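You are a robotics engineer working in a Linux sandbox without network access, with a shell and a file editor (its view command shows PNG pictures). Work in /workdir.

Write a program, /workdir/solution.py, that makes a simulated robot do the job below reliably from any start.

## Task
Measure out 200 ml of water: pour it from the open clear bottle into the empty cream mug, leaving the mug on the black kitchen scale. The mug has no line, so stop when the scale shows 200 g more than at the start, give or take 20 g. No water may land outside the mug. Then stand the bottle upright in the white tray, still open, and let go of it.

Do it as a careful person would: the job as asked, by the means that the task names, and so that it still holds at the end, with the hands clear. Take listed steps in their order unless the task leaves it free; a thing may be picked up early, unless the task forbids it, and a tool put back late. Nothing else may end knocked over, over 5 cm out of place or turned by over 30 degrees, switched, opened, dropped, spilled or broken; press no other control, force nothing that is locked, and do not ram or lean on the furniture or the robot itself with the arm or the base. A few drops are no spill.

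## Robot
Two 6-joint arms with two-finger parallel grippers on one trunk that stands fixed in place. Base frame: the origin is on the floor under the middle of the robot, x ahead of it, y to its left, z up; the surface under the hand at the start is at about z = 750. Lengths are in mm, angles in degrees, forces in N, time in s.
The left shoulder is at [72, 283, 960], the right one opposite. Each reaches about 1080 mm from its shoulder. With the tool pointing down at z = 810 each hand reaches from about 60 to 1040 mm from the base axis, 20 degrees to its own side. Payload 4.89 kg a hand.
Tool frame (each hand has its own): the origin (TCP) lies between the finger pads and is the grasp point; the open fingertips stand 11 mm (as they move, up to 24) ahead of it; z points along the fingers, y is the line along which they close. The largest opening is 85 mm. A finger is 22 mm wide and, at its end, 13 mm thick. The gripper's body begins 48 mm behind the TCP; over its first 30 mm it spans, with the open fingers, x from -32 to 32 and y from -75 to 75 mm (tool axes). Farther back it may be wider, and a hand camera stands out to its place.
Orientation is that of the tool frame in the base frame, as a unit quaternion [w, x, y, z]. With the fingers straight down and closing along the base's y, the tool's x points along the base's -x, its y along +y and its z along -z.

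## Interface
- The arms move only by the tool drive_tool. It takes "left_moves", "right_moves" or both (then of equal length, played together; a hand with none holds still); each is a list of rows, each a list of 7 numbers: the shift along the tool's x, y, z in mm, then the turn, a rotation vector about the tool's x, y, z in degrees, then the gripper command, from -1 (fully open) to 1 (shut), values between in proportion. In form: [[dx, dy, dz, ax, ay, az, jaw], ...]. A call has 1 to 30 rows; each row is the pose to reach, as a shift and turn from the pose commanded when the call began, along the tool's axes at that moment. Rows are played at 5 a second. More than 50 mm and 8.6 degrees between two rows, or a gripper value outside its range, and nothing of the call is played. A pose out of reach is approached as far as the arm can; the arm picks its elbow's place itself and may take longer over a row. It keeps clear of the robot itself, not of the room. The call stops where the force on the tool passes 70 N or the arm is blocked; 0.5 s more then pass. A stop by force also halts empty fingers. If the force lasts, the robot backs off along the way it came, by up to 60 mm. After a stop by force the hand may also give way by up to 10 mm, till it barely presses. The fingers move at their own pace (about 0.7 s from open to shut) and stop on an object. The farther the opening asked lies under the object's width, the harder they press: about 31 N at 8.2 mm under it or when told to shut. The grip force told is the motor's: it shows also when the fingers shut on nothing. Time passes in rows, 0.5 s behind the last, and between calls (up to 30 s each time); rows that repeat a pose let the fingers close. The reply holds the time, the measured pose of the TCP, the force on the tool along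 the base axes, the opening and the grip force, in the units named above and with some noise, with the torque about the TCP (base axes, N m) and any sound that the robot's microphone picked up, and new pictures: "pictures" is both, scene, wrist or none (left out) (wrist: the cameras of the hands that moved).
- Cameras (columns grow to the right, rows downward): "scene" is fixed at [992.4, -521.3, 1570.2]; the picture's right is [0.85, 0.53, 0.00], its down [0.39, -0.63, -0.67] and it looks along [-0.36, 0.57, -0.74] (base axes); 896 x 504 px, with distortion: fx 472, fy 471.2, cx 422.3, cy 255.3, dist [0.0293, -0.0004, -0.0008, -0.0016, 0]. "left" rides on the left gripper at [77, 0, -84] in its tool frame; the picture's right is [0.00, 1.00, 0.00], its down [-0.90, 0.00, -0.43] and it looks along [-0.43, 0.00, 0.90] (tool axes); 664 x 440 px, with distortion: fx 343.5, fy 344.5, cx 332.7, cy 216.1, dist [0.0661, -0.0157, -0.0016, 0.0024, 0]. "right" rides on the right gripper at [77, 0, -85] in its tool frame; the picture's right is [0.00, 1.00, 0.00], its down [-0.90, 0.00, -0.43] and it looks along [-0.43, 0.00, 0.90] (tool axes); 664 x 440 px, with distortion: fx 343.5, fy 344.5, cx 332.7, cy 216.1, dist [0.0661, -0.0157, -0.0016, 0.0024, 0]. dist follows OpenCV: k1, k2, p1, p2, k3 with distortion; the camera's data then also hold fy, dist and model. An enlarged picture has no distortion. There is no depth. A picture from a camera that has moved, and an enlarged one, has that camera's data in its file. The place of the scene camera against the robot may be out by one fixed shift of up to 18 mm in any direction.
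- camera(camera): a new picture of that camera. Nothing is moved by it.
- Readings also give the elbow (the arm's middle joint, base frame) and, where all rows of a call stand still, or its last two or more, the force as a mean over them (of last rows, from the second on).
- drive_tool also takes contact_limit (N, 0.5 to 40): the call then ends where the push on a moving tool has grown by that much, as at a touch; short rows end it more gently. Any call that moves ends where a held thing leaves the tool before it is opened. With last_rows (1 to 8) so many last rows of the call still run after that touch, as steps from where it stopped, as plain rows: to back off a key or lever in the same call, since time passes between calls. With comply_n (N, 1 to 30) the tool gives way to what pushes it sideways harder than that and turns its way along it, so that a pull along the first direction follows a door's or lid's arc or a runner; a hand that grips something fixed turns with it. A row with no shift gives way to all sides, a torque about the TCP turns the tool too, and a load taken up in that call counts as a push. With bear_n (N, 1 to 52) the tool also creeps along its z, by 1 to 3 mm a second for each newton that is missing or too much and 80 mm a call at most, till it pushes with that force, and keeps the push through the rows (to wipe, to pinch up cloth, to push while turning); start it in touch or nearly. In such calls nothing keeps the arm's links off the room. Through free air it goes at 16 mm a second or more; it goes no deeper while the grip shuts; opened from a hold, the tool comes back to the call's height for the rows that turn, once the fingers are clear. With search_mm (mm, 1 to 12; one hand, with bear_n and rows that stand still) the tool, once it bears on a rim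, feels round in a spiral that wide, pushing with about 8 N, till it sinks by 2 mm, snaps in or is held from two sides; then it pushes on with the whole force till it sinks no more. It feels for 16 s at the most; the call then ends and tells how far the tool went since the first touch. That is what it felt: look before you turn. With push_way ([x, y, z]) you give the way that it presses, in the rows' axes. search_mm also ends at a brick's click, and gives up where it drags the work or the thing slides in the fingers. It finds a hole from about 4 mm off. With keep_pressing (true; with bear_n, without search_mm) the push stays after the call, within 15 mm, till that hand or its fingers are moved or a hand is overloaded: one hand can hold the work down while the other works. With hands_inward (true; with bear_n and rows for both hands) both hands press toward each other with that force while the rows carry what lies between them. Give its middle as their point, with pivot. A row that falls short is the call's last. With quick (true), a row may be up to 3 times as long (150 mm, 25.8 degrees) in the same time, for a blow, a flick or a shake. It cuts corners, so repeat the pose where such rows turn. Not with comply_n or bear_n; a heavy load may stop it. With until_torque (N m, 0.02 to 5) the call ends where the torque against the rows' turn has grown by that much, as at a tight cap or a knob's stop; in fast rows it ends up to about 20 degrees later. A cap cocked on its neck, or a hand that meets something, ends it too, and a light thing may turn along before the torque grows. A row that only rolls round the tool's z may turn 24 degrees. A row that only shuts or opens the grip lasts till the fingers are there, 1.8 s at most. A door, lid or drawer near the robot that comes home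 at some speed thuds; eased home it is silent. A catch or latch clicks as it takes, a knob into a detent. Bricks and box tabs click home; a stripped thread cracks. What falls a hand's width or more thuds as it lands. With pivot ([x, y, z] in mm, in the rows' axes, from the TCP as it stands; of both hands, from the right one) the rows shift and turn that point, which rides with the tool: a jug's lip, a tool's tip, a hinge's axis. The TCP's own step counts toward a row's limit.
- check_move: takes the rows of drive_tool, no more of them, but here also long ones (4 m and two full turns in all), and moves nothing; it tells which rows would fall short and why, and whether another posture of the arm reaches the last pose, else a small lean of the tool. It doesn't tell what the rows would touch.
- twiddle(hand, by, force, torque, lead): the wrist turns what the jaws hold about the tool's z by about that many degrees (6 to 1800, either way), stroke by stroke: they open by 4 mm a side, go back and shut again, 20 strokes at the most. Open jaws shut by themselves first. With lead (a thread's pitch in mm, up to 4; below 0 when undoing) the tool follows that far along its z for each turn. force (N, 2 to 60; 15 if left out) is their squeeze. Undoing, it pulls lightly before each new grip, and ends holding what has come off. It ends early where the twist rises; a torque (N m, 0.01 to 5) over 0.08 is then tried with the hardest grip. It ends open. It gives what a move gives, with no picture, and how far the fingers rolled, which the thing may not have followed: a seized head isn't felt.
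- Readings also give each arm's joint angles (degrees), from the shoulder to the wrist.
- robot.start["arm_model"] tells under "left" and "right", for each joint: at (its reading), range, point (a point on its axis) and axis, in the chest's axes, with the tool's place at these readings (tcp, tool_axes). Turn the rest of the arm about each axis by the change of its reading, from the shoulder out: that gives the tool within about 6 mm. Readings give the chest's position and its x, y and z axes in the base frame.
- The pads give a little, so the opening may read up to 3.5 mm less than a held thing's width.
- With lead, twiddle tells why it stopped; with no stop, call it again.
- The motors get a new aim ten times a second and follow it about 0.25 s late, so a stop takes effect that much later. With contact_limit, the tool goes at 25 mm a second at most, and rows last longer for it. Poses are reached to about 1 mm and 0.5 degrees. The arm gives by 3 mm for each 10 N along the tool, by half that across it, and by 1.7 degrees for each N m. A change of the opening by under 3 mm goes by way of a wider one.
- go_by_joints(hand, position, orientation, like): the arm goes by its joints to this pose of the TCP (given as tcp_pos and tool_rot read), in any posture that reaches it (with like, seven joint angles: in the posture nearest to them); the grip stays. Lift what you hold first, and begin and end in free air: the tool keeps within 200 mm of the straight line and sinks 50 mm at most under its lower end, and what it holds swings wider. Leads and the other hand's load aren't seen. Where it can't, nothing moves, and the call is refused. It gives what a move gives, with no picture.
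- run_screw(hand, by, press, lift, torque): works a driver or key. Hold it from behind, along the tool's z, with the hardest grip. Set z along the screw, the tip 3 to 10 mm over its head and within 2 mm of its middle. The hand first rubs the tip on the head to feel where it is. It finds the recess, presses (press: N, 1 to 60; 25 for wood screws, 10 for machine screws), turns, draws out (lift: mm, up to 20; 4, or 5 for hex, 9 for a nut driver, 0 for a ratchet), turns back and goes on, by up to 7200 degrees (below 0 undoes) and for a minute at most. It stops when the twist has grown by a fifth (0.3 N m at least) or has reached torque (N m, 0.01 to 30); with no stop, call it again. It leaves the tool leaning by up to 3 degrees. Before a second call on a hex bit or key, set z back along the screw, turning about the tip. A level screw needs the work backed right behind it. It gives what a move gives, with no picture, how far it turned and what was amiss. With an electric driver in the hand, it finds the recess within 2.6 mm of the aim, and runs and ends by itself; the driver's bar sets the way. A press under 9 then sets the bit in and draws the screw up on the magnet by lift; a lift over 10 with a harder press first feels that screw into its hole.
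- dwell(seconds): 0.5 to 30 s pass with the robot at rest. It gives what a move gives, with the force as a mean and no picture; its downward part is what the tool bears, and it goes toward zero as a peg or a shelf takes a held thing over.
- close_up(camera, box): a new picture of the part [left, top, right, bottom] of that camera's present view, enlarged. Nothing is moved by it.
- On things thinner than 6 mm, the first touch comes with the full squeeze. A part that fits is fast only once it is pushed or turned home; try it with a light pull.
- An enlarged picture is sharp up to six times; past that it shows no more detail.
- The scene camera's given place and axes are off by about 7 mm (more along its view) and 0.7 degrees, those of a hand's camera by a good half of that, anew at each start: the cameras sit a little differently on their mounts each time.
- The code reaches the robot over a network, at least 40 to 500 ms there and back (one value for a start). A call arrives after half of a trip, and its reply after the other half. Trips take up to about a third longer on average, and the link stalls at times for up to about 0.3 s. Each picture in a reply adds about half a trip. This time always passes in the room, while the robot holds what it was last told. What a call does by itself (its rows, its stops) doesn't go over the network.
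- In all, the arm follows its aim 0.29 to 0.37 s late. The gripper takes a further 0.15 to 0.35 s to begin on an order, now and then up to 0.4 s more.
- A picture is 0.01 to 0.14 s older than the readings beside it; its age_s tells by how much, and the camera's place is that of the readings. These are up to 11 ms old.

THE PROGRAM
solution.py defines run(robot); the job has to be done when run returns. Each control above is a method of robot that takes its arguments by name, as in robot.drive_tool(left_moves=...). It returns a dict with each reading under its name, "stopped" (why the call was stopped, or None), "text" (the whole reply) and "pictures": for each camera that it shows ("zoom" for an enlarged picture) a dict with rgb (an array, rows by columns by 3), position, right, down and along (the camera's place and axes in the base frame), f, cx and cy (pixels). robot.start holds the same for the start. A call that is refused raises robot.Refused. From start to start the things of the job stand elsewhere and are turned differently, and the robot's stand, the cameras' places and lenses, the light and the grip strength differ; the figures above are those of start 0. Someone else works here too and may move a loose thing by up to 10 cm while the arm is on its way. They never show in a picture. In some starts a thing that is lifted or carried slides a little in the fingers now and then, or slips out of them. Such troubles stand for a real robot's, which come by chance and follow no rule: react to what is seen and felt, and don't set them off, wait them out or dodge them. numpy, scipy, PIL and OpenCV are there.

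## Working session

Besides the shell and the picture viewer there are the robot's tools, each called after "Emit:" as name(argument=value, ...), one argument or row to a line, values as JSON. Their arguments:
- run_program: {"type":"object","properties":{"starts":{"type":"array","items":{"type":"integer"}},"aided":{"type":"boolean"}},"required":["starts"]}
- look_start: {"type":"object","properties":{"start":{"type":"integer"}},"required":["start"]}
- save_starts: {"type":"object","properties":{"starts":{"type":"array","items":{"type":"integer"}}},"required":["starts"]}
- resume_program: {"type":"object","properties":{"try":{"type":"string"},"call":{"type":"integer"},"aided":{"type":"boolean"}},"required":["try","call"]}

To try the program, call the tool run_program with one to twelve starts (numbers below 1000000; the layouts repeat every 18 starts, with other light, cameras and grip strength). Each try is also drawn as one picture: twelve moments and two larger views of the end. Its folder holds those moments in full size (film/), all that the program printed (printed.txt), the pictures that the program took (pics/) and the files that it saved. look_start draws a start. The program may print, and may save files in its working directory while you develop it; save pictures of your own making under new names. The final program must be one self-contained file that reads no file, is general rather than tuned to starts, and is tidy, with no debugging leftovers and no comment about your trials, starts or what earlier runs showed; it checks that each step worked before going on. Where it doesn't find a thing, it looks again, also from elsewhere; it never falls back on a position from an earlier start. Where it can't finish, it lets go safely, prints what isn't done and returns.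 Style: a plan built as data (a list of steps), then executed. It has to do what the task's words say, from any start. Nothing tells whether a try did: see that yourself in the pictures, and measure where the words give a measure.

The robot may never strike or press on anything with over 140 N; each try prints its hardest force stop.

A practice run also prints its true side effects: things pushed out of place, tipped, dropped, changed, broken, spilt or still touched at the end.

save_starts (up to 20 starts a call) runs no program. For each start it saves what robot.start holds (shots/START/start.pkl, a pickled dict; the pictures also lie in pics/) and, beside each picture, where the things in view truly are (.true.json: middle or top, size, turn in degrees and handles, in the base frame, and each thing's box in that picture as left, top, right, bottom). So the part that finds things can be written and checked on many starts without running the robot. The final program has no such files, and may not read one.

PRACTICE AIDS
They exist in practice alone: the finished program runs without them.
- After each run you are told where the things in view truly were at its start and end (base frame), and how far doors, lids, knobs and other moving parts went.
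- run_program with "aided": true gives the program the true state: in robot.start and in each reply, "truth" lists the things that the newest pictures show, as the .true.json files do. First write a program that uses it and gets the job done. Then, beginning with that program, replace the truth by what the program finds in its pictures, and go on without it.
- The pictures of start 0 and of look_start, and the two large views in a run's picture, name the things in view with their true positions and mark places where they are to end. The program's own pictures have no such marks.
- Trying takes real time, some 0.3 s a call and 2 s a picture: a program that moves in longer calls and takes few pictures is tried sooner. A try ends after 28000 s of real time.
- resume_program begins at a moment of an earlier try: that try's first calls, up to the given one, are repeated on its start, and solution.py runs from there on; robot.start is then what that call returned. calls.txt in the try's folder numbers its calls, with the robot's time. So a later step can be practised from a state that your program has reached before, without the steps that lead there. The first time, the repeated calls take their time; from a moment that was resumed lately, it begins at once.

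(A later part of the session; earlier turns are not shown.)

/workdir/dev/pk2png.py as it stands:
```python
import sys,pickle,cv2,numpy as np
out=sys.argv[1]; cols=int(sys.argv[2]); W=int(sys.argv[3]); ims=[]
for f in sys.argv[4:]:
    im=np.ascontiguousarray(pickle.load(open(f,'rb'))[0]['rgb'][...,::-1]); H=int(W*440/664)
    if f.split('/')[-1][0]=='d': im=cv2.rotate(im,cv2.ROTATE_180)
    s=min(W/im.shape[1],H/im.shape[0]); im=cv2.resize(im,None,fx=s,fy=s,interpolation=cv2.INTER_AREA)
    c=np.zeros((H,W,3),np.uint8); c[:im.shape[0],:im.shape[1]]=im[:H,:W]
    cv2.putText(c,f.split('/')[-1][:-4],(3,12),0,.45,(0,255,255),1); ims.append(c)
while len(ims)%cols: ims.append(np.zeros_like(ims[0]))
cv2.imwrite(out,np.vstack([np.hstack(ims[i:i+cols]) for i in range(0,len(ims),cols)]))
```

Emit:
run_program(
  starts=[0,2,15,16],
  aided=true,
)

```text
start 0: the program ran to its end; ended at 179 s after 117 calls; force stops 0; side effects: none; picture: runs/006_start0/film.png
truly, at the start (base frame, mm): water bottle middle [652.0, -17.0, 856.0], turned 79.0 degrees; mug middle [778.0, 232.0, 815.0], turned -90.0 degrees; piece tray middle [826.0, -124.0, 761.0], turned -171.0 degrees; kitchen scale tare button middle [674.0, 195.0, 769.0], slid to -0.0 (shut 0.0, open 2.0); kitchen scale middle [760.0, 250.0, 759.0], turned -90.0 degrees; camera shutter middle [1023.0, 241.0, 1225.0], slid to 22.0 (shut 0.0, open 22.0)
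truly, at the end (base frame, mm): water bottle middle [827.0, -128.0, 860.0], turned 57.0 degrees; mug middle [778.0, 232.0, 815.0], turned -90.0 degrees; piece tray middle [826.0, -124.0, 761.0], turned -171.0 degrees; kitchen scale middle [760.0, 250.0, 759.0], turned -90.0 degrees; lid middle [800.0, 450.0, 756.0], turned -90.0 degrees; kitchen scale tare button middle [674.0, 195.0, 769.0], slid to -0.0 (shut 0.0, open 2.0); camera shutter middle [1023.0, 241.0, 1225.0], slid to 22.0 (shut 0.0, open 22.0); level dial middle [997.0, -190.0, 788.0], turned to 0.0 degrees (shut 0.0, open 70.0); save key middle [999.0, -146.0, 781.0], slid to -0.0 (shut 0.0, open 2.0); new key middle [999.0, -112.0, 781.0], slid to -0.0 (shut 0.0, open 2.0); top brick middle [975.0, 264.0, 787.0], turned -92.0 degrees; hint key middle [999.0, -78.0, 781.0], slid to -0.0 (shut 0.0, open 2.0); key box middle [995.0, -120.0, 765.0], turned -90.0 degrees; middle brick middle [975.0, 264.0, 777.0], turned -92.0 degrees; read key middle [999.0, -44.0, 782.0], slid to -0.0 (shut 0.0, open 2.0); lower brick middle [975.0, 264.0, 768.0], turned -92.0 degrees
truly, parts that move: kitchen scale tare button slides from 0 (shut) to 2 (open) mm: -0 at the start, -0 to -0 on the way, -0 at the end; camera shutter slides from 0 (shut) to 22 (open) mm: 22 at the start, 22 to 22 on the way, 22 at the end; read key slides from 0 (shut) to 2 (open) mm: -0 at the start, -0 to -0 on the way, -0 at the end; hint key slides from 0 (shut) to 2 (open) mm: -0 at the start, -0 to -0 on the way, -0 at the end; new key slides from 0 (shut) to 2 (open) mm: -0 at the start, -0 to -0 on the way, -0 at the end; save key slides from 0 (shut) to 2 (open) mm: -0 at the start, -0 to -0 on the way, -0 at the end; level dial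 turns from 0 (shut) to 70 (open) degrees: 0 at the start, 0 to 0 on the way, 0 at the end; computer power key slides from 0 (shut) to 2 (open) mm: -0 at the start, -0 to -0 on the way, -0 at the end
find the mug, the tray and the bottle: done
note what the scale shows: 300 g
take the bottle: done
pour the water into the mug: the bottle has slid in the fingers and is best taken anew
find the mug, the tray and the bottle: done
take the bottle: the left hand was held up on its way
find the mug, the tray and the bottle: done
take the bottle: done
pour the water into the mug: 212 g
stand the bottle in the tray and let go: done
check the amount: 212 g
clock 179.3 pics 51

start 2: the program ran to its end; ended at 309 s after 183 calls; force stops 0; side effects: none; picture: runs/006_start2/film.png
truly, at the start (base frame, mm): water bottle middle [760.0, 94.0, 856.0], turned 49.0 degrees; mug middle [878.0, 232.0, 815.0], turned -90.0 degrees; piece tray middle [929.0, -143.0, 761.0], turned 6.0 degrees
truly, at the end (base frame, mm): water bottle middle [928.0, -148.0, 860.0], turned 20.0 degrees; mug middle [878.0, 232.0, 815.0], turned -90.0 degrees; piece tray middle [929.0, -143.0, 761.0], turned 6.0 degrees; kitchen scale middle [860.0, 250.0, 759.0], turned -90.0 degrees; lid middle [900.0, 450.0, 756.0], turned -90.0 degrees; kitchen scale tare button middle [774.0, 195.0, 769.0], slid to -0.0 (shut 0.0, open 2.0); camera shutter middle [1123.0, 241.0, 1225.0], slid to 22.0 (shut 0.0, open 22.0); level dial middle [1097.0, -190.0, 788.0], turned to 0.0 degrees (shut 0.0, open 70.0); save key middle [1099.0, -146.0, 781.0], slid to -0.0 (shut 0.0, open 2.0); new key middle [1099.0, -112.0, 781.0], slid to -0.0 (shut 0.0, open 2.0); top brick middle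 [1075.0, 264.0, 787.0], turned -92.0 degrees; key box middle [1095.0, -120.0, 765.0], turned -90.0 degrees; hint key middle [1099.0, -78.0, 781.0], slid to -0.0 (shut 0.0, open 2.0); middle brick middle [1075.0, 264.0, 777.0], turned -92.0 degrees; read key middle [1099.0, -44.0, 782.0], slid to -0.0 (shut 0.0, open 2.0); lower brick middle [1075.0, 264.0, 768.0], turned -92.0 degrees
truly, parts that move: kitchen scale tare button slides from 0 (shut) to 2 (open) mm: -0 at the start, -0 to -0 on the way, -0 at the end; camera shutter slides from 0 (shut) to 22 (open) mm: 22 at the start, 22 to 22 on the way, 22 at the end; read key slides from 0 (shut) to 2 (open) mm: -0 at the start, -0 to -0 on the way, -0 at the end; hint key slides from 0 (shut) to 2 (open) mm: -0 at the start, -0 to -0 on the way, -0 at the end; new key slides from 0 (shut) to 2 (open) mm: -0 at the start, -0 to -0 on the way, -0 at the end; save key slides from 0 (shut) to 2 (open) mm: -0 at the start, -0 to -0 on the way, -0 at the end; level dial turns from 0 (shut) to 70 (open) degrees: 0 at the start, 0 to 0 on the way, 0 at the end
find the mug, the tray and the bottle: done
note what the scale shows: 300 g
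take the bottle: done
pour the water into the mug: the bottle has slid in the fingers and is best taken anew
find the mug, the tray and the bottle: done
take the bottle: done
pour the water into the mug: the bottle has slid too far in the fingers
find the mug, the tray and the bottle: done
take the bottle: done
pour the water into the mug: the bottle has slid in the fingers and is best taken anew
find the mug, the tray and the bottle: done
take the bottle: done
pour the water into the mug: 212 g
stand the bottle in the tray and let go: done
check the amount: 212 g
clock 308.5 pics 82

start 15: the program ran to its end; ended at 113 s after 76 calls; force stops 0; side effects: none; picture: runs/006_start15/film.png
truly, at the start (base frame, mm): water bottle middle [763.0, 31.0, 856.0], turned -131.0 degrees; mug middle [828.0, 182.0, 815.0], turned -90.0 degrees; piece tray middle [841.0, -191.0, 761.0], turned -17.0 degrees; kitchen scale tare button middle [724.0, 145.0, 769.0], slid to -0.0 (shut 0.0, open 2.0)
truly, at the end (base frame, mm): water bottle middle [830.0, -200.0, 860.0], turned -160.0 degrees; mug middle [828.0, 182.0, 815.0], turned -90.0 degrees; piece tray middle [841.0, -191.0, 761.0], turned -17.0 degrees; kitchen scale middle [810.0, 200.0, 759.0], turned -90.0 degrees; kitchen scale tare button middle [724.0, 145.0, 769.0], slid to -0.0 (shut 0.0, open 2.0); camera shutter middle [1073.0, 191.0, 1225.0], slid to 22.0 (shut 0.0, open 22.0); top brick middle [1025.0, 214.0, 787.0], turned -92.0 degrees; middle brick middle [1025.0, 214.0, 777.0], turned -92.0 degrees; lower brick middle [1025.0, 214.0, 768.0], turned -92.0 degrees; disc middle [1028.0, 274.0, 756.0], turned -40.0 degrees; block middle [1017.0, 214.0, 758.0], turned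 -92.0 degrees; level dial middle [1047.0, -240.0, 788.0], turned to 0.0 degrees (shut 0.0, open 70.0); save key middle [1049.0, -196.0, 781.0], slid to -0.0 (shut 0.0, open 2.0); foot brick middle [1033.0, 214.0, 758.0], turned -92.0 degrees; new key middle [1049.0, -162.0, 781.0], slid to -0.0 (shut 0.0, open 2.0); key box middle [1045.0, -170.0, 765.0], turned -90.0 degrees
truly, parts that move: kitchen scale tare button slides from 0 (shut) to 2 (open) mm: -0 at the start, -0 to -0 on the way, -0 at the end; camera shutter slides from 0 (shut) to 22 (open) mm: 22 at the start, 22 to 22 on the way, 22 at the end; read key slides from 0 (shut) to 2 (open) mm: -0 at the start, -0 to -0 on the way, -0 at the end; hint key slides from 0 (shut) to 2 (open) mm: -0 at the start, -0 to -0 on the way, -0 at the end; new key slides from 0 (shut) to 2 (open) mm: -0 at the start, -0 to -0 on the way, -0 at the end; save key slides from 0 (shut) to 2 (open) mm: -0 at the start, -0 to -0 on the way, -0 at the end; level dial turns from 0 (shut) to 70 (open) degrees: 0 at the start, 0 to 0 on the way, 0 at the end
find the mug, the tray and the bottle: done
note what the scale shows: 300 g
take the bottle: done
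pour the water into the mug: 213 g
stand the bottle in the tray and let go: done
check the amount: 213 g
clock 113.1 pics 35

start 16: the program ran to its end; ended at 213 s after 119 calls; force stops 0; side effects: none; picture: runs/006_start16/film.png
truly, at the start (base frame, mm): water bottle middle [837.0, 11.0, 856.0], turned 7.0 degrees; mug middle [878.0, 182.0, 815.0], turned -90.0 degrees; piece tray middle [834.0, -143.0, 761.0], turned -91.0 degrees; kitchen scale tare button middle [774.0, 145.0, 769.0], slid to -0.0 (shut 0.0, open 2.0); kitchen scale middle [860.0, 200.0, 759.0], turned -90.0 degrees
truly, at the end (base frame, mm): water bottle middle [858.0, -147.0, 860.0], turned -9.0 degrees; mug middle [878.0, 182.0, 815.0], turned -90.0 degrees; piece tray middle [834.0, -143.0, 761.0], turned -91.0 degrees; kitchen scale middle [860.0, 200.0, 759.0], turned -90.0 degrees; kitchen scale tare button middle [774.0, 145.0, 769.0], slid to -0.0 (shut 0.0, open 2.0); camera shutter middle [1123.0, 191.0, 1225.0], slid to 22.0 (shut 0.0, open 22.0); top brick middle [1075.0, 214.0, 787.0], turned -92.0 degrees; middle brick middle [1075.0, 214.0, 777.0], turned -92.0 degrees; lower brick middle [1075.0, 214.0, 768.0], turned -92.0 degrees; disc middle [1078.0, 273.0, 756.0], turned -40.0 degrees; block middle [1067.0, 214.0, 758.0], turned -92.0 degrees; foot brick middle [1083.0, 213.0, 758.0], turned -92.0 degrees; new key middle [1099.0, -162.0, 781.0], slid to -0.0 (shut 0.0, open 2.0); hint key middle [1099.0, -128.0, 781.0], slid to -0.0 (shut 0.0, open 2.0); save key middle [1099.0, -196.0, 781.0], slid to -0.0 (shut 0.0, open 2.0); level dial middle [1097.0, -240.0, 788.0], turned to 0.0 degrees (shut 0.0, open 70.0)
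truly, parts that move: kitchen scale tare button slides from 0 (shut) to 2 (open) mm: -0 at the start, -0 to -0 on the way, -0 at the end; camera shutter slides from 0 (shut) to 22 (open) mm: 22 at the start, 22 to 22 on the way, 22 at the end; read key slides from 0 (shut) to 2 (open) mm: -0 at the start, -0 to -0 on the way, -0 at the end; hint key slides from 0 (shut) to 2 (open) mm: -0 at the start, -0 to -0 on the way, -0 at the end; new key slides from 0 (shut) to 2 (open) mm: -0 at the start, -0 to -0 on the way, -0 at the end; save key slides from 0 (shut) to 2 (open) mm: -0 at the start, -0 to -0 on the way, -0 at the end; level dial turns from 0 (shut) to 70 (open) degrees: 0 at the start, 0 to 0 on the way, 0 at the end
find the mug, the tray and the bottle: done
note what the scale shows: 300 g
take the bottle: done
pour the water into the mug: 215 g
stand the bottle in the tray and let go: the right hand was held up on its way
find the mug, the tray and the bottle: done
take the bottle: done
stand the bottle in the tray and let go: done
check the amount: 215 g
clock 212.8 pics 52
```

```bash
cd /workdir; for s in 0 16; do echo "=== $s"; grep -v '  pic' runs/006_start$s/log.txt | cut -c1-260; done
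```

```text
=== 0
7.2 survey mug [ 5. -3.] tray [  6. -12.] 1.0 bottle [ 1.5 -5. ]
11.9 weigh mug [ 4.  -3.5] -> 300
11.9 weigh mug [ 4.  -3.5] -> 300
15.2 locate_bottle bottle [ 5.  -6.5]
18.5 locate_bottle bottle [ 4.5 -5.5]
22.1 locate_bottle bottle [ 5. -6.]
25.1 locate_bottle bottle [ 5. -6.]
25.1 approach tcp-bottle [-15.4   3.5   5.7] heading 22 -> True
27.6 seek_held ring [110.   0.  -4.] lean 0.0 lift 0.0 tilt -0.0 w 60.1 true [109.9   0.4  -4.8] 0
31.9 seek_held ring [78.4  0.  -4. ] lean 0.4 lift -6.6 tilt -0.0 w 60.1 true [79.4 -0.3 -5. ] 0
33.7 seek_held ring [78.4  0.  -4. ] lean 0.4 lift -6.6 tilt -0.0 w 60.1 true [78.5 -0.4 -4.7] 0
36.8 weigh mug [ 0.  -0.5] ring [78.4  0.  -4. ] lean 0.4 lift -6.6 tilt -0.0 w 60.1 true [78.5 -0.4 -4.7] 0 -> 300
41.6 weigh mug [ 0.  -0.5] ring [78.4  0.  -4. ] lean 0.4 lift -6.6 tilt -0.0 w 60.1 true [78.7  0.5 -4.4] 0 -> 300
53.2   !! drive_tool stopped in row 20 (right hand): the force on the tool changed by as much as was asked; the commanded pose now lies on the row's line, as far along as the tool got []
53.2 lower ring [78.4  0.  -4. ] lean 0.4 lift -6.6 tilt 0.0 w 60.1 true [79.3 -0.4 -4.4] 0 -> True
65.9 survey mug [ 2. -5.] tray [ 2. -8.] 1.0 bottle [ 335.5 -124. ]
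71.5 locate_bottle bottle [376.5 -69.5]
78.7   !! drive_tool None ['left hand out of reach, approached as far as the arm can: row 2 (row 2: joint 3 at its end (1 is at the shoulder); short by 25.0 mm and 5.0 degrees)']
84.0 survey mug [ 3. -2.] tray [ 2. -4.] 1.0 bottle [-0.5  1. ]
88.2 locate_bottle bottle [0.5 1.5]
91.6 locate_bottle bottle [0.5 1.5]
95.2 locate_bottle bottle [0.5 1.5]
98.2 locate_bottle bottle [1.  1.5]
98.2 approach tcp-bottle [-16.1   0.6   4. ] heading 22 -> True
100.8 seek_held ring [110.   0.  -4.] lean 0.0 lift -6.6 tilt 0.0 w 59.6 true [109.5   0.4  -4.1] 0
104.6 seek_held ring [110.  -0.  -2.] lean 0.0 lift -5.6 tilt 0.0 w 59.6 true [ 1.099e+02  1.000e-01 -3.900e+00] 0
107.4 weigh mug [ 0.5 -1. ] ring [110.  -0.  -2.] lean 0.0 lift -5.6 tilt 0.0 w 59.6 true [ 1.099e+02  1.000e-01 -3.900e+00] 0 -> 300
112.1 weigh mug [ 0.5 -1. ] ring [109.5   0.   -5.5] lean -1.8 lift -5.6 tilt 0.0 w 59.6 true [110.3   0.8  -3.3] 0 -> 300
118.8 weigh mug [ 0.5 -1. ] ring [109.5   0.   -5.5] lean -1.8 lift -5.6 tilt 58.5 w 59.9 true [109.8   0.4  -3.4] 58 -> 300
120.3 weigh mug [ 0.5 -1. ] ring [109.5   0.   -5.5] lean -1.8 lift -5.6 tilt 61.0 w 59.9 true [ 1.104e+02 -1.000e-01 -3.300e+00] 61 -> 300
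121.8 weigh mug [ 0.5 -1. ] ring [116.   -0.   -5.2] lean -1.6 lift -5.6 tilt 63.5 w 59.9 true [ 1.101e+02 -1.000e-01 -3.600e+00] 63 -> 300
124.5 weigh mug [ 0.5 -1. ] ring [116.   -0.   -5.2] lean -1.6 lift -5.6 tilt 66.0 w 59.9 true [109.5   0.3  -3.4] 66 -> 300
126.1 weigh mug [ 0.5 -1. ] ring [116.   -0.   -5.2] lean -1.6 lift -5.6 tilt 68.5 w 59.9 true [109.5  -0.   -3.8] 69 -> 300
127.7 weigh mug [ 0.5 -1. ] ring [116.   -0.   -5.2] lean -1.6 lift -5.6 tilt 71.0 w 59.9 true [110.2   0.   -4.3] 71 -> 300
129.3 weigh mug [ 0.5 -1. ] ring [116.   -0.   -5.2] lean -1.6 lift -5.6 tilt 73.5 w 59.9 true [ 1.101e+02 -1.000e-01 -3.700e+00] 73 -> 308
130.9 weigh mug [ 0.5 -1. ] ring [113.5  -0.   -4.6] lean -1.3 lift -5.6 tilt 76.0 w 59.9 true [110.1   0.2  -3.7] 76 -> 321
132.5 weigh mug [ 0.5 -1. ] ring [113.5  -0.   -4.6] lean -1.3 lift -5.6 tilt 78.5 w 59.9 true [109.8   0.   -3.4] 78 -> 338
134.1 weigh mug [ 0.5 -1. ] ring [113.5  -0.   -4.6] lean -1.3 lift -5.6 tilt 81.0 w 59.9 true [110.   -0.2  -4. ] 81 -> 362
135.6 weigh mug [ 0.5 -1. ] ring [113.5  -0.   -4.6] lean -1.3 lift -5.6 tilt 83.5 w 59.9 true [110.    0.2  -3.9] 84 -> 395
137.2 weigh mug [ 0.5 -1. ] ring [113.5  -0.   -4.6] lean -1.3 lift -5.6 tilt 86.0 w 59.9 true [ 1.101e+02  1.000e-01 -4.100e+00] 86 -> 438
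138.7 weigh mug [ 0.5 -1. ] ring [113.5  -0.   -4.6] lean -1.3 lift -5.6 tilt 87.1 w 59.9 true [109.9  -0.4  -4. ] 87 -> 476
140.2 weigh mug [ 0.5 -1. ] ring [113.5  -0.   -4.6] lean -1.3 lift -5.6 tilt 87.5 w 59.9 true [109.9   0.3  -4. ] 87 -> 504
145.6 weigh mug [ 0.5 -1. ] ring [113.5  -0.   -4.6] lean -1.3 lift -5.6 tilt 56.0 w 59.9 true [110.2  -0.5  -3.7] 56 -> 512
153.0 seek_held ring [108.1  -0.   -2.5] lean -0.3 lift -5.6 tilt 0.0 w 59.7 true [110.    0.   -3.9] 0
157.7 seek_held ring [108.1  -0.   -2.5] lean -0.3 lift -5.6 tilt 0.0 w 59.7 true [109.9  -0.   -3.7] 0
162.4 seek_held ring [108.1  -0.   -2.5] lean -0.3 lift -5.6 tilt -0.0 w 59.7 true [109.7   0.2  -3.8] 0
162.4 locate_tray tray [6. 0.] 1.0
167.5   !! drive_tool stopped in row 20 (right hand): the force on the tool changed by as much as was asked; the commanded pose now lies on the row's line, as far along as the tool got []
167.5 lower ring [108.1  -0.   -2.5] lean -0.3 lift -5.6 tilt 0.0 w 59.7 true [110.4   0.   -3.3] 0 -> True
175.3 locate_bottle bottle [0.3 0.6]
175.3 locate_tray tray [2. 0.] 1.0
179.3 weigh mug [ 0.5 -1. ] -> 512
=== 16
7.3 survey mug [ 3.5 -1.5] tray [-202.  415.] -89.0 bottle [3.5 0. ]
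13.0 weigh mug [ 2. -2.] -> 300
13.0 weigh mug [ 2. -2.] -> 300
16.5 locate_bottle bottle [ 4.5 -2.5]
20.5 locate_bottle bottle [ 2.5 -0.5]
25.1 locate_bottle bottle [ 4.5 -2.5]
29.0 locate_bottle bottle [ 4.5 -2.5]
29.0 approach tcp-bottle [-15.7  -1.1   6.7] heading 17 -> True
32.2 seek_held ring [110.   0.  -4.] lean 0.0 lift 0.0 tilt -0.0 w 59.1 true [108.9  -0.2  -6.3] 0
36.7 seek_held ring [109.4  -0.   -4.5] lean 0.0 lift -3.6 tilt -0.0 w 59.1 true [109.3   0.2  -6.4] 0
39.7 weigh mug [-1.  2.] ring [109.4  -0.   -4.5] lean 0.0 lift -3.6 tilt -0.0 w 59.1 true [109.3   0.2  -6.4] 0 -> 300
42.8 weigh mug [-1.  2.] ring [105.9  -0.   -3. ] lean 0.8 lift -3.6 tilt -0.0 w 59.1 true [109.2   0.   -6.2] 0 -> 300
50.3 weigh mug [-1.  2.] ring [105.9  -0.   -3. ] lean 0.8 lift -3.6 tilt 58.5 w 59.1 true [109.   -0.6  -6.1] 59 -> 300
52.4 weigh mug [-1.  2.] ring [105.9  -0.   -3. ] lean 0.8 lift -3.6 tilt 61.0 w 59.1 true [108.9  -0.3  -5.6] 61 -> 300
54.5 weigh mug [-1.  2.] ring [105.9  -0.   -3. ] lean 0.8 lift -3.6 tilt 63.5 w 59.1 true [109.   -0.   -5.8] 63 -> 300
56.7 weigh mug [-1.  2.] ring [115.4  -0.   -6.4] lean -0.9 lift -3.6 tilt 66.0 w 59.6 true [109.6   0.4  -5.5] 66 -> 300
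60.5 weigh mug [-1.  2.] ring [115.4  -0.   -6.4] lean -0.9 lift -3.6 tilt 68.5 w 59.6 true [108.5  -0.2  -6.6] 69 -> 300
62.7 weigh mug [-1.  2.] ring [115.4  -0.   -6.4] lean -0.9 lift -3.6 tilt 71.0 w 59.6 true [ 1.097e+02 -1.000e-01 -6.100e+00] 71 -> 300
64.9 weigh mug [-1.  2.] ring [115.4  -0.   -6.4] lean -0.9 lift -3.6 tilt 73.5 w 59.6 true [109.3   0.2  -6. ] 73 -> 311
67.2 weigh mug [-1.  2.] ring [115.4  -0.   -6.4] lean -0.9 lift -3.6 tilt 76.0 w 59.6 true [108.4   0.2  -5.8] 76 -> 324
69.3 weigh mug [-1.  2.] ring [115.4  -0.   -6.4] lean -0.9 lift -3.6 tilt 78.5 w 59.6 true [109.8  -0.5  -6.1] 78 -> 344
71.6 weigh mug [-1.  2.] ring [115.4  -0.   -6.4] lean -0.9 lift -3.6 tilt 81.0 w 59.0 true [109.4  -0.2  -6.2] 81 -> 370
73.8 weigh mug [ 1.5 -2.5] ring [115.4  -0.   -6.4] lean -0.9 lift -3.6 tilt 83.5 w 59.0 true [108.9   0.5  -5.8] 84 -> 406
76.0 weigh mug [-1.   1.5] ring [115.4  -0.   -6.4] lean -0.9 lift -3.6 tilt 86.0 w 59.0 true [108.6   0.3  -6.6] 86 -> 451
78.1 weigh mug [-1.  -1.5] ring [115.4  -0.   -6.4] lean -0.9 lift -3.6 tilt 86.5 w 59.0 true [109.4  -0.3  -5.5] 86 -> 485
80.3 weigh mug [-0.5  1.5] ring [115.4  -0.   -6.4] lean -0.9 lift -3.6 tilt 86.9 w 59.0 true [109.1   0.2  -6.2] 87 -> 509
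86.6 weigh mug [-0.5  1.5] ring [115.4  -0.   -6.4] lean -0.9 lift -3.6 tilt 56.0 w 59.0 true [109.4   0.7  -5.8] 56 -> 515
94.9 seek_held ring [105.   -0.   -4.7] lean -0.1 lift -3.6 tilt 0.0 w 59.0 true [108.2   0.4  -5.8] 0
101.3 seek_held ring [105.   -0.   -4.7] lean -0.1 lift -3.6 tilt 0.0 w 59.0 true [108.9  -0.3  -5.7] 0
107.7 seek_held ring [105.   -0.   -4.7] lean -0.1 lift -3.6 tilt -0.0 w 59.0 true [108.6  -0.4  -5.5] 0
114.1 seek_held ring [103.5  -0.   -7.7] lean -1.8 lift -3.6 tilt -0.0 w 58.4 true [106.5  -0.2  -6.6] 1
114.1 locate_tray tray [-226.  531.] -89.0
118.2   !! drive_tool None ['right hand out of reach, approached as far as the arm can: row 10 (row 10: joint 3 at its end (1 is at the shoulder); short by 12.0 mm and 0.0 degrees)']
134.6   !! drive_tool stopped in row 13 (right hand): the force on the tool changed by as much as was asked; the commanded pose now lies on the row's line, as far along as the tool got []
134.6 lower ring [103.5  -0.   -7.7] lean -1.8 lift -3.6 tilt -0.1 w 58.4 true [97.6  0.2 -9.5] 3 -> True
155.3 survey mug [ 1. -2.] tray [14. -5.] 1.0 bottle [1.5 2. ]
158.5 locate_bottle bottle [-1.5  4. ]
162.7 locate_bottle bottle [-1.5  4. ]
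167.4 locate_bottle bottle [1.  1.5]
171.3 locate_bottle bottle [1.  1.5]
171.3 approach tcp-bottle [-16.1  -1.8   5.2] heading 17 -> True
174.4 seek_held ring [110.   0.  -4.] lean 0.0 lift -3.6 tilt -0.0 w 58.5 true [109.4  -0.3  -4.6] 0
179.7 seek_held ring [73.4 -0.  -1.5] lean 0.8 lift -3.2 tilt -0.0 w 58.5 true [72.1 -0.4  2. ] 3
182.1 seek_held ring [73.4 -0.  -1.5] lean 0.8 lift -3.2 tilt -0.0 w 58.5 true [72.5 -0.5  1.4] 4
182.1 seek_held ring [73.4 -0.  -1.5] lean 0.8 lift -3.2 tilt -0.0 w 58.5 true [72.5 -0.5  1.4] 4
188.1 seek_held ring [69.4 -0.  -2.1] lean 0.4 lift -3.2 tilt -0.0 w 58.5 true [72.3 -0.6  1.9] 4
193.2 seek_held ring [69.4 -0.  -2.1] lean 0.4 lift -3.2 tilt -0.0 w 58.5 true [71.8  0.5  1.3] 3
193.2 locate_tray tray [10. -1.] 1.0
199.0   !! drive_tool stopped in row 18 (right hand): the force on the tool changed by as much as was asked; the commanded pose now lies on the row's line, as far along as the tool got []
199.0 lower ring [69.4 -0.  -2.1] lean 0.4 lift -3.2 tilt 0.2 w 58.5 true [72.3  0.4  1.3] 3 -> True
208.1 locate_bottle bottle [1.  1.3]
208.1 locate_tray tray [10. -1.] 1.0
212.8 weigh mug [-0.5  0.5] -> 515
```

```bash
cd /workdir && for s in 2 15; do echo "=== $s"; grep -v '  pic' runs/006_start$s/log.txt | cut -c1-200; done
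```

```text
=== 2
7.3 survey mug [-2.5  0. ] tray [-1. -5.] -1.0 bottle [-3.  0.]
12.8 weigh mug [-3.5 -0.5] -> 300
12.8 weigh mug [-3.5 -0.5] -> 300
15.9 locate_bottle bottle [-3.5  1. ]
19.8 locate_bottle bottle [-4.5  2. ]
23.8 locate_bottle bottle [-2.  -0.5]
27.1 locate_bottle bottle [-2.  -0.5]
27.1 approach tcp-bottle [-16.8   1.9   1.7] heading 24 -> True
29.9 seek_held ring [110.   0.  -4.] lean 0.0 lift 0.0 tilt -0.0 w 59.2 true [ 1.107e+02  1.000e-01 -8.000e-01] 0
34.5 seek_held ring [77.2 -0.  -3. ] lean -0.4 lift -0.3 tilt -0.0 w 58.9 true [77.7 -0.  -0.8] 0
36.6 seek_held ring [77.2 -0.  -3. ] lean -0.4 lift -0.3 tilt -0.0 w 58.9 true [77.2  0.1 -0.8] 0
39.4 weigh mug [-3.5 -0.5] ring [77.2 -0.  -3. ] lean -0.4 lift -0.3 tilt -0.0 w 58.9 true [77.2  0.1 -0.8] 0 -> 300
43.8 weigh mug [-3.5 -0.5] ring [77.2 -0.  -3. ] lean -0.4 lift -0.3 tilt -0.0 w 58.9 true [77.8 -0.2 -1.5] 0 -> 300
55.7   !! drive_tool stopped in row 20 (right hand): the force on the tool changed by as much as was asked; the commanded pose now lies on the row's line, as far along as the tool got []
55.7 lower ring [77.2 -0.  -3. ] lean -0.4 lift -0.3 tilt 0.0 w 58.9 true [78.3 -0.2 -0.4] 0 -> True
75.8 survey mug [-2.5 -0.5] tray [-1. -5.] -1.0 bottle [-4.5  1. ]
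78.8 locate_bottle bottle [-4.   2.5]
82.7 locate_bottle bottle [-4.5  2.5]
86.7 locate_bottle bottle [-2.  0.]
90.1 locate_bottle bottle [-1.5 -0.5]
90.1 approach tcp-bottle [-16.5   2.4   2.1] heading 24 -> True
92.8 seek_held ring [110.   0.  -4.] lean 0.0 lift -0.3 tilt -0.0 w 58.0 true [109.8   0.5  -1.3] 0
97.5 seek_held ring [72.8 -0.   1. ] lean 3.1 lift 0.5 tilt -0.0 w 58.4 true [72.2  0.1  5.1] 2
99.5 seek_held ring [67.9 -0.  -1.8] lean 1.0 lift 0.5 tilt 0.0 w 58.4 true [68.2 -0.3  4.9] 6
102.4 weigh mug [-2.5 -0.5] ring [67.9 -0.  -1.8] lean 1.0 lift 0.5 tilt 0.0 w 58.4 true [68.2 -0.3  4.9] 6 -> 300
117.5   !! drive_tool stopped in row 15 (right hand): the force on the tool changed by as much as was asked; the commanded pose now lies on the row's line, as far along as the tool got []
117.5 lower ring [65.  -0.  -3.8] lean -0.7 lift 0.5 tilt -0.2 w 58.4 true [59.6  0.3  3.8] 4 -> True
139.9 survey mug [-2.5  0. ] tray [-1. -5.] -1.0 bottle [-3.   0.5]
142.9 locate_bottle bottle [-4.5  2. ]
146.9 locate_bottle bottle [-2.5  0. ]
150.9 locate_bottle bottle [-2.  -0.5]
154.3 locate_bottle bottle [-2.  -0.5]
154.3 approach tcp-bottle [-15.6   2.1   2.1] heading 24 -> True
157.5 seek_held ring [110.   0.  -4.] lean 0.0 lift 0.5 tilt -0.0 w 58.8 true [ 1.087e+02 -1.000e-01 -5.000e-01] 0
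162.2 seek_held ring [80.2  0.  -3. ] lean 0.0 lift 0.2 tilt -0.0 w 58.8 true [80.2 -0.3  2.1] 2
164.0 seek_held ring [80.2  0.  -3. ] lean 0.0 lift 0.2 tilt -0.0 w 58.8 true [80.5 -0.5  1.9] 2
166.8 weigh mug [-2.5  0. ] ring [80.2  0.  -3. ] lean 0.0 lift 0.2 tilt -0.0 w 58.8 true [80.5  0.4  1.5] 2 -> 300
171.0 weigh mug [-2.5  0. ] ring [80.2  0.  -3. ] lean 0.0 lift 0.2 tilt 0.0 w 58.8 true [80.3 -0.2  1.3] 2 -> 300
182.2   !! drive_tool stopped in row 18 (right hand): the force on the tool changed by as much as was asked; the commanded pose now lies on the row's line, as far along as the tool got []
182.2 lower ring [80.2  0.  -3. ] lean 0.0 lift 0.2 tilt 0.0 w 58.8 true [80.2 -0.3  1.3] 2 -> True
205.2 survey mug [-2.5  0. ] tray [-1. -5.] -1.0 bottle [-6.   2.5]
209.3 locate_bottle bottle [-5.   2.5]
213.2 locate_bottle bottle [-4.5  2. ]
217.2 locate_bottle bottle [-2.5  0. ]
220.6 locate_bottle bottle [-2.  0.]
220.6 approach tcp-bottle [-15.9   2.7   1.7] heading 24 -> True
223.4 seek_held ring [110.   0.  -4.] lean 0.0 lift 0.2 tilt 0.0 w 58.4 true [110.3  -0.8  -1. ] 0
227.4 seek_held ring [109.8   0.   -3. ] lean 0.0 lift -0.0 tilt 0.0 w 58.4 true [110.    0.2  -1.2] 0
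230.3 weigh mug [-2.5  0. ] ring [109.8   0.   -3. ] lean 0.0 lift -0.0 tilt 0.0 w 58.4 true [110.   -0.7  -0.8] 0 -> 300
234.2 weigh mug [-2.5  0. ] ring [109.8   0.   -3. ] lean 0.0 lift -0.0 tilt 0.0 w 58.4 true [109.8  -0.3  -1.6] 0 -> 300
241.2 weigh mug [-2.5  0. ] ring [109.8   0.   -3. ] lean 0.0 lift -0.0 tilt 58.5 w 58.4 true [110.    0.2  -0.9] 58 -> 300
243.0 weigh mug [-2.5  0. ] ring [109.8   0.   -3. ] lean 0.0 lift -0.0 tilt 61.0 w 58.4 true [ 1.098e+02 -1.000e-01 -1.500e+00] 61 -> 300
244.8 weigh mug [-2.5  0. ] ring [117.3   0.   -5.5] lean -1.2 lift -0.0 tilt 63.5 w 58.4 true [109.3   0.3  -1.1] 63 -> 300
247.8 weigh mug [-2.5  0. ] ring [117.3   0.   -5.5] lean -1.2 lift -0.0 tilt 66.0 w 58.4 true [109.9   0.4  -1.1] 66 -> 300
249.6 weigh mug [-2.5  0. ] ring [117.3   0.   -5.5] lean -1.2 lift -0.0 tilt 68.5 w 58.4 true [109.7  -0.5  -1.5] 68 -> 300
251.4 weigh mug [-2.5  0. ] ring [117.3   0.   -5.5] lean -1.2 lift -0.0 tilt 71.0 w 58.4 true [110.4  -0.   -1.2] 71 -> 300
253.2 weigh mug [-2.5  0. ] ring [117.3   0.   -5.5] lean -1.2 lift -0.0 tilt 73.5 w 58.4 true [109.4  -0.2  -1.3] 73 -> 309
255.1 weigh mug [-2.5  0. ] ring [117.3   0.   -5.5] lean -1.2 lift -0.0 tilt 76.0 w 58.4 true [109.6   0.6  -1.1] 76 -> 322
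256.9 weigh mug [-2.5  0. ] ring [114.8   0.   -4.4] lean -0.7 lift -0.0 tilt 78.5 w 58.4 true [110.2   0.2  -1.2] 78 -> 339
258.7 weigh mug [-2.5  0. ] ring [114.8   0.   -4.4] lean -0.7 lift -0.0 tilt 81.0 w 58.4 true [109.4  -0.3  -0.7] 81 -> 365
260.5 weigh mug [-2.5  0. ] ring [114.8   0.   -4.4] lean -0.7 lift -0.0 tilt 83.5 w 58.4 true [110.5   0.3  -1.2] 83 -> 399
262.3 weigh mug [-2.5  0. ] ring [114.8   0.   -4.4] lean -0.7 lift -0.0 tilt 86.0 w 58.4 true [110.3   0.   -1.3] 86 -> 443
264.2 weigh mug [-2.5  0. ] ring [114.8   0.   -4.4] lean -0.7 lift -0.0 tilt 86.9 w 58.4 true [110.4  -0.5  -1.4] 87 -> 482
266.0 weigh mug [-2.5  0. ] ring [114.8   0.   -4.4] lean -0.7 lift -0.0 tilt 87.3 w 58.4 true [110.   -0.5  -0.5] 87 -> 506
271.8 weigh mug [-2.5  0. ] ring [114.8   0.   -4.4] lean -0.7 lift -0.0 tilt 56.0 w 58.4 true [109.7  -0.4  -1.3] 56 -> 512
279.6 seek_held ring [105.8   0.   -7.8] lean -2.6 lift -0.0 tilt 0.0 w 57.8 true [106.8   0.2  -2.2] 2
285.2 seek_held ring [105.8   0.   -7.8] lean -2.6 lift -0.0 tilt 0.0 w 57.8 true [107.6   0.5  -1.7] 1
290.6 seek_held ring [105.8   0.   -7.8] lean -2.6 lift -0.0 tilt 0.0 w 57.8 true [106.9   0.6  -1.5] 1
290.6 locate_tray tray [-1.  7.] -1.0
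295.9   !! drive_tool stopped in row 19 (right hand): the force on the tool changed by as much as was asked; the commanded pose now lies on the row's line, as far along as the tool got []
295.9 lower ring [105.8   0.   -7.8] lean -2.6 lift -0.0 tilt 0.0 w 57.8 true [107.5   0.   -2. ] 1 -> True
304.0 locate_bottle bottle [-3.1 -0.6]
304.0 locate_tray tray [-1. -1.] -1.0
308.5 weigh mug [-2.5  0. ] -> 512
=== 15
7.6 survey mug [-4.5 -1. ] tray [-5. -9.] 2.0 bottle [-2. -1.]
12.5 weigh mug [-1.5 -1. ] -> 300
12.5 weigh mug [-1.5 -1. ] -> 300
15.4 locate_bottle bottle [-1.5 -2. ]
18.9 locate_bottle bottle [-2.  -1.5]
22.9 locate_bottle bottle [-0.5 -3. ]
26.3 locate_bottle bottle [-0.5 -3. ]
26.3 approach tcp-bottle [-16.1  -1.4   1.7] heading 21 -> True
29.1 seek_held ring [110.   0.  -4.] lean 0.0 lift 0.0 tilt -0.0 w 60.3 true [109.4   0.3  -1.4] 0
33.2 seek_held ring [106.4  -0.   -4. ] lean -0.5 lift -2.6 tilt -0.0 w 60.0 true [106.6  -0.4  -1.7] 0
35.9 weigh mug [-1.5 -1. ] ring [106.4  -0.   -4. ] lean -0.5 lift -2.6 tilt -0.0 w 60.0 true [106.6  -0.4  -1.7] 0 -> 300
39.3 weigh mug [-4.5 -0.5] ring [106.4  -0.   -4. ] lean -0.5 lift -2.6 tilt -0.0 w 59.4 true [106.3  -0.3  -2.3] 0 -> 300
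46.3 weigh mug [-4.5 -0.5] ring [106.4  -0.   -4. ] lean -0.5 lift -2.6 tilt 58.5 w 59.0 true [105.6   0.3  -1.8] 58 -> 300
48.2 weigh mug [-4.5 -0.5] ring [106.4  -0.   -4. ] lean -0.5 lift -2.6 tilt 61.0 w 59.0 true [ 1.06e+02  1.00e-01 -2.00e+00] 61 -> 300
50.0 weigh mug [-4.5 -0.5] ring [106.4  -0.   -4. ] lean -0.5 lift -2.6 tilt 63.5 w 59.0 true [105.9  -0.3  -2. ] 63 -> 300
51.8 weigh mug [-4.5 -0.5] ring [111.4  -0.   -6. ] lean -1.6 lift -2.6 tilt 66.0 w 59.0 true [ 1.06e+02  1.00e-01 -1.90e+00] 66 -> 300
53.7 weigh mug [-4.5 -0.5] ring [111.4  -0.   -6. ] lean -1.6 lift -2.6 tilt 68.5 w 59.0 true [105.1   0.2  -2.1] 68 -> 300
55.5 weigh mug [-4.5 -0.5] ring [111.4  -0.   -6. ] lean -1.6 lift -2.6 tilt 71.0 w 59.0 true [105.3   0.2  -2.3] 71 -> 300
57.2 weigh mug [-4.5 -0.5] ring [111.4  -0.   -6. ] lean -1.6 lift -2.6 tilt 73.5 w 59.0 true [ 1.05e+02  1.00e-01 -2.90e+00] 73 -> 309
59.1 weigh mug [-4.5 -0.5] ring [111.4  -0.   -6. ] lean -1.6 lift -2.6 tilt 76.0 w 59.0 true [105.1   0.4  -3.2] 76 -> 322
60.9 weigh mug [-4.5 -0.5] ring [111.4  -0.   -6. ] lean -1.6 lift -2.6 tilt 78.5 w 59.0 true [105.9  -0.3  -3. ] 78 -> 340
62.7 weigh mug [-4.5 -0.5] ring [111.4  -0.   -6. ] lean -1.6 lift -2.6 tilt 81.0 w 59.0 true [105.4   0.2  -2.4] 81 -> 365
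64.6 weigh mug [-4.5 -0.5] ring [111.4  -0.   -6. ] lean -1.6 lift -2.6 tilt 83.5 w 59.0 true [105.3   0.2  -2.2] 83 -> 401
66.5 weigh mug [-4.5 -0.5] ring [111.4  -0.   -6. ] lean -1.6 lift -2.6 tilt 86.0 w 59.0 true [105.4   0.4  -3.2] 86 -> 445
68.3 weigh mug [-4.5 -0.5] ring [111.4  -0.   -6. ] lean -1.6 lift -2.6 tilt 86.8 w 59.0 true [105.    0.5  -3.1] 87 -> 483
70.2 weigh mug [-4.5 -0.5] ring [111.4  -0.   -6. ] lean -1.6 lift -2.6 tilt 87.2 w 59.0 true [104.8  -0.3  -2.3] 87 -> 507
76.1 weigh mug [-4.5 -0.5] ring [111.4  -0.   -6. ] lean -1.6 lift -2.6 tilt 56.0 w 59.0 true [100.   -0.3  -4.7] 56 -> 513
83.8 seek_held ring [100.2  -0.  -12.7] lean -5.6 lift -2.6 tilt 0.0 w 59.0 true [100.5  -0.3  -5.3] 2
89.5 seek_held ring [100.2  -0.  -12.7] lean -5.6 lift -2.6 tilt 0.0 w 59.0 true [100.3  -0.4  -4.6] 3
95.2 seek_held ring [ 96.   -0.  -14.8] lean -7.0 lift -2.6 tilt 0.0 w 59.0 true [96.6 -0.1 -5.5] 2
95.2 locate_tray tray [-5.  3.] -3.0
100.4   !! drive_tool stopped in row 17 (right hand): the force on the tool changed by as much as was asked; the commanded pose now lies on the row's line, as far along as the tool got []
100.4 lower ring [ 96.   -0.  -14.8] lean -7.0 lift -2.6 tilt -0.2 w 59.0 true [97.2 -0.1 -5.9] 2 -> True
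108.6 locate_bottle bottle [-4.2  1.2]
108.6 locate_tray tray [-5. -1.] 2.0
113.1 weigh mug [-4.5 -0.5] -> 513
```

```bash
cd /workdir && grep -n -B3 'survey mug' runs/006_start0/log.txt | cut -c1-120; grep -B2 'locate_tray' runs/006_start16/log.txt | cut -c1-100;  grep -B3 'tilt 66.0' runs/006_start16/log.txt | cut -c1-100; ls runs/006_start0 | head -5
```

```text
1-7.2   pic 0 camera {'camera': 'left'}
2:7.2 survey mug [ 5. -3.] tray [  6. -12.] 1.0 bottle [ 1.5 -5. ]
--
28-53.2   !! drive_tool stopped in row 20 (right hand): the force on the tool changed by as much as was asked; the comma
29-53.2 lower ring [78.4  0.  -4. ] lean 0.4 lift -6.6 tilt 0.0 w 60.1 true [79.3 -0.4 -4.4] 0 -> True
30-65.9   pic 14 camera {'camera': 'left'}
31:65.9 survey mug [ 2. -5.] tray [ 2. -8.] 1.0 bottle [ 335.5 -124. ]
--
35-77.1   pic 17 camera {'camera': 'left'}
36-78.7   !! drive_tool None ['left hand out of reach, approached as far as the arm can: row 2 (row 2: joint 3 at its en
37-84.0   pic 18 camera {'camera': 'left'}
38:84.0 survey mug [ 3. -2.] tray [ 2. -4.] 1.0 bottle [-0.5  1. ]
114.1 seek_held ring [103.5  -0.   -7.7] lean -1.8 lift -3.6 tilt -0.0 w 58.4 true [106.5  -0.2  -6.
114.1   pic 32 camera {'camera': 'left'}
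114.1 locate_tray tray [-226.  531.] -89.0
--
193.2 seek_held ring [69.4 -0.  -2.1] lean 0.4 lift -3.2 tilt -0.0 w 58.5 true [71.8  0.5  1.3] 3
193.2   pic 48 camera {'camera': 'left'}
193.2 locate_tray tray [10. -1.] 1.0
--
208.1 locate_bottle bottle [1.  1.3]
208.1   pic 50 camera {'camera': 'left'}
208.1 locate_tray tray [10. -1.] 1.0
54.5   pic 15 close_up {'camera': 'left', 'box': [195, 4, 468, 283]}
54.5 weigh mug [-1.  2.] ring [105.9  -0.   -3. ] lean 0.8 lift -3.6 tilt 63.5 w 59.1 true [109.   -
56.7   pic 16 close_up {'camera': 'left', 'box': [222, 4, 468, 265]}
56.7 weigh mug [-1.  2.] ring [115.4  -0.   -6.4] lean -0.9 lift -3.6 tilt 66.0 w 59.6 true [109.6  
calls.txt
film
film.png
log.txt
p000.pkl
```

```bash
cd /workdir && python dev/pk2png.py pics/a.png 3 660 runs/006_start0/{p000,p014,p018}.pkl runs/006_start16/{p000,p032,p048,p009,p016,p024}.pkl
```

```text
(no output)
```

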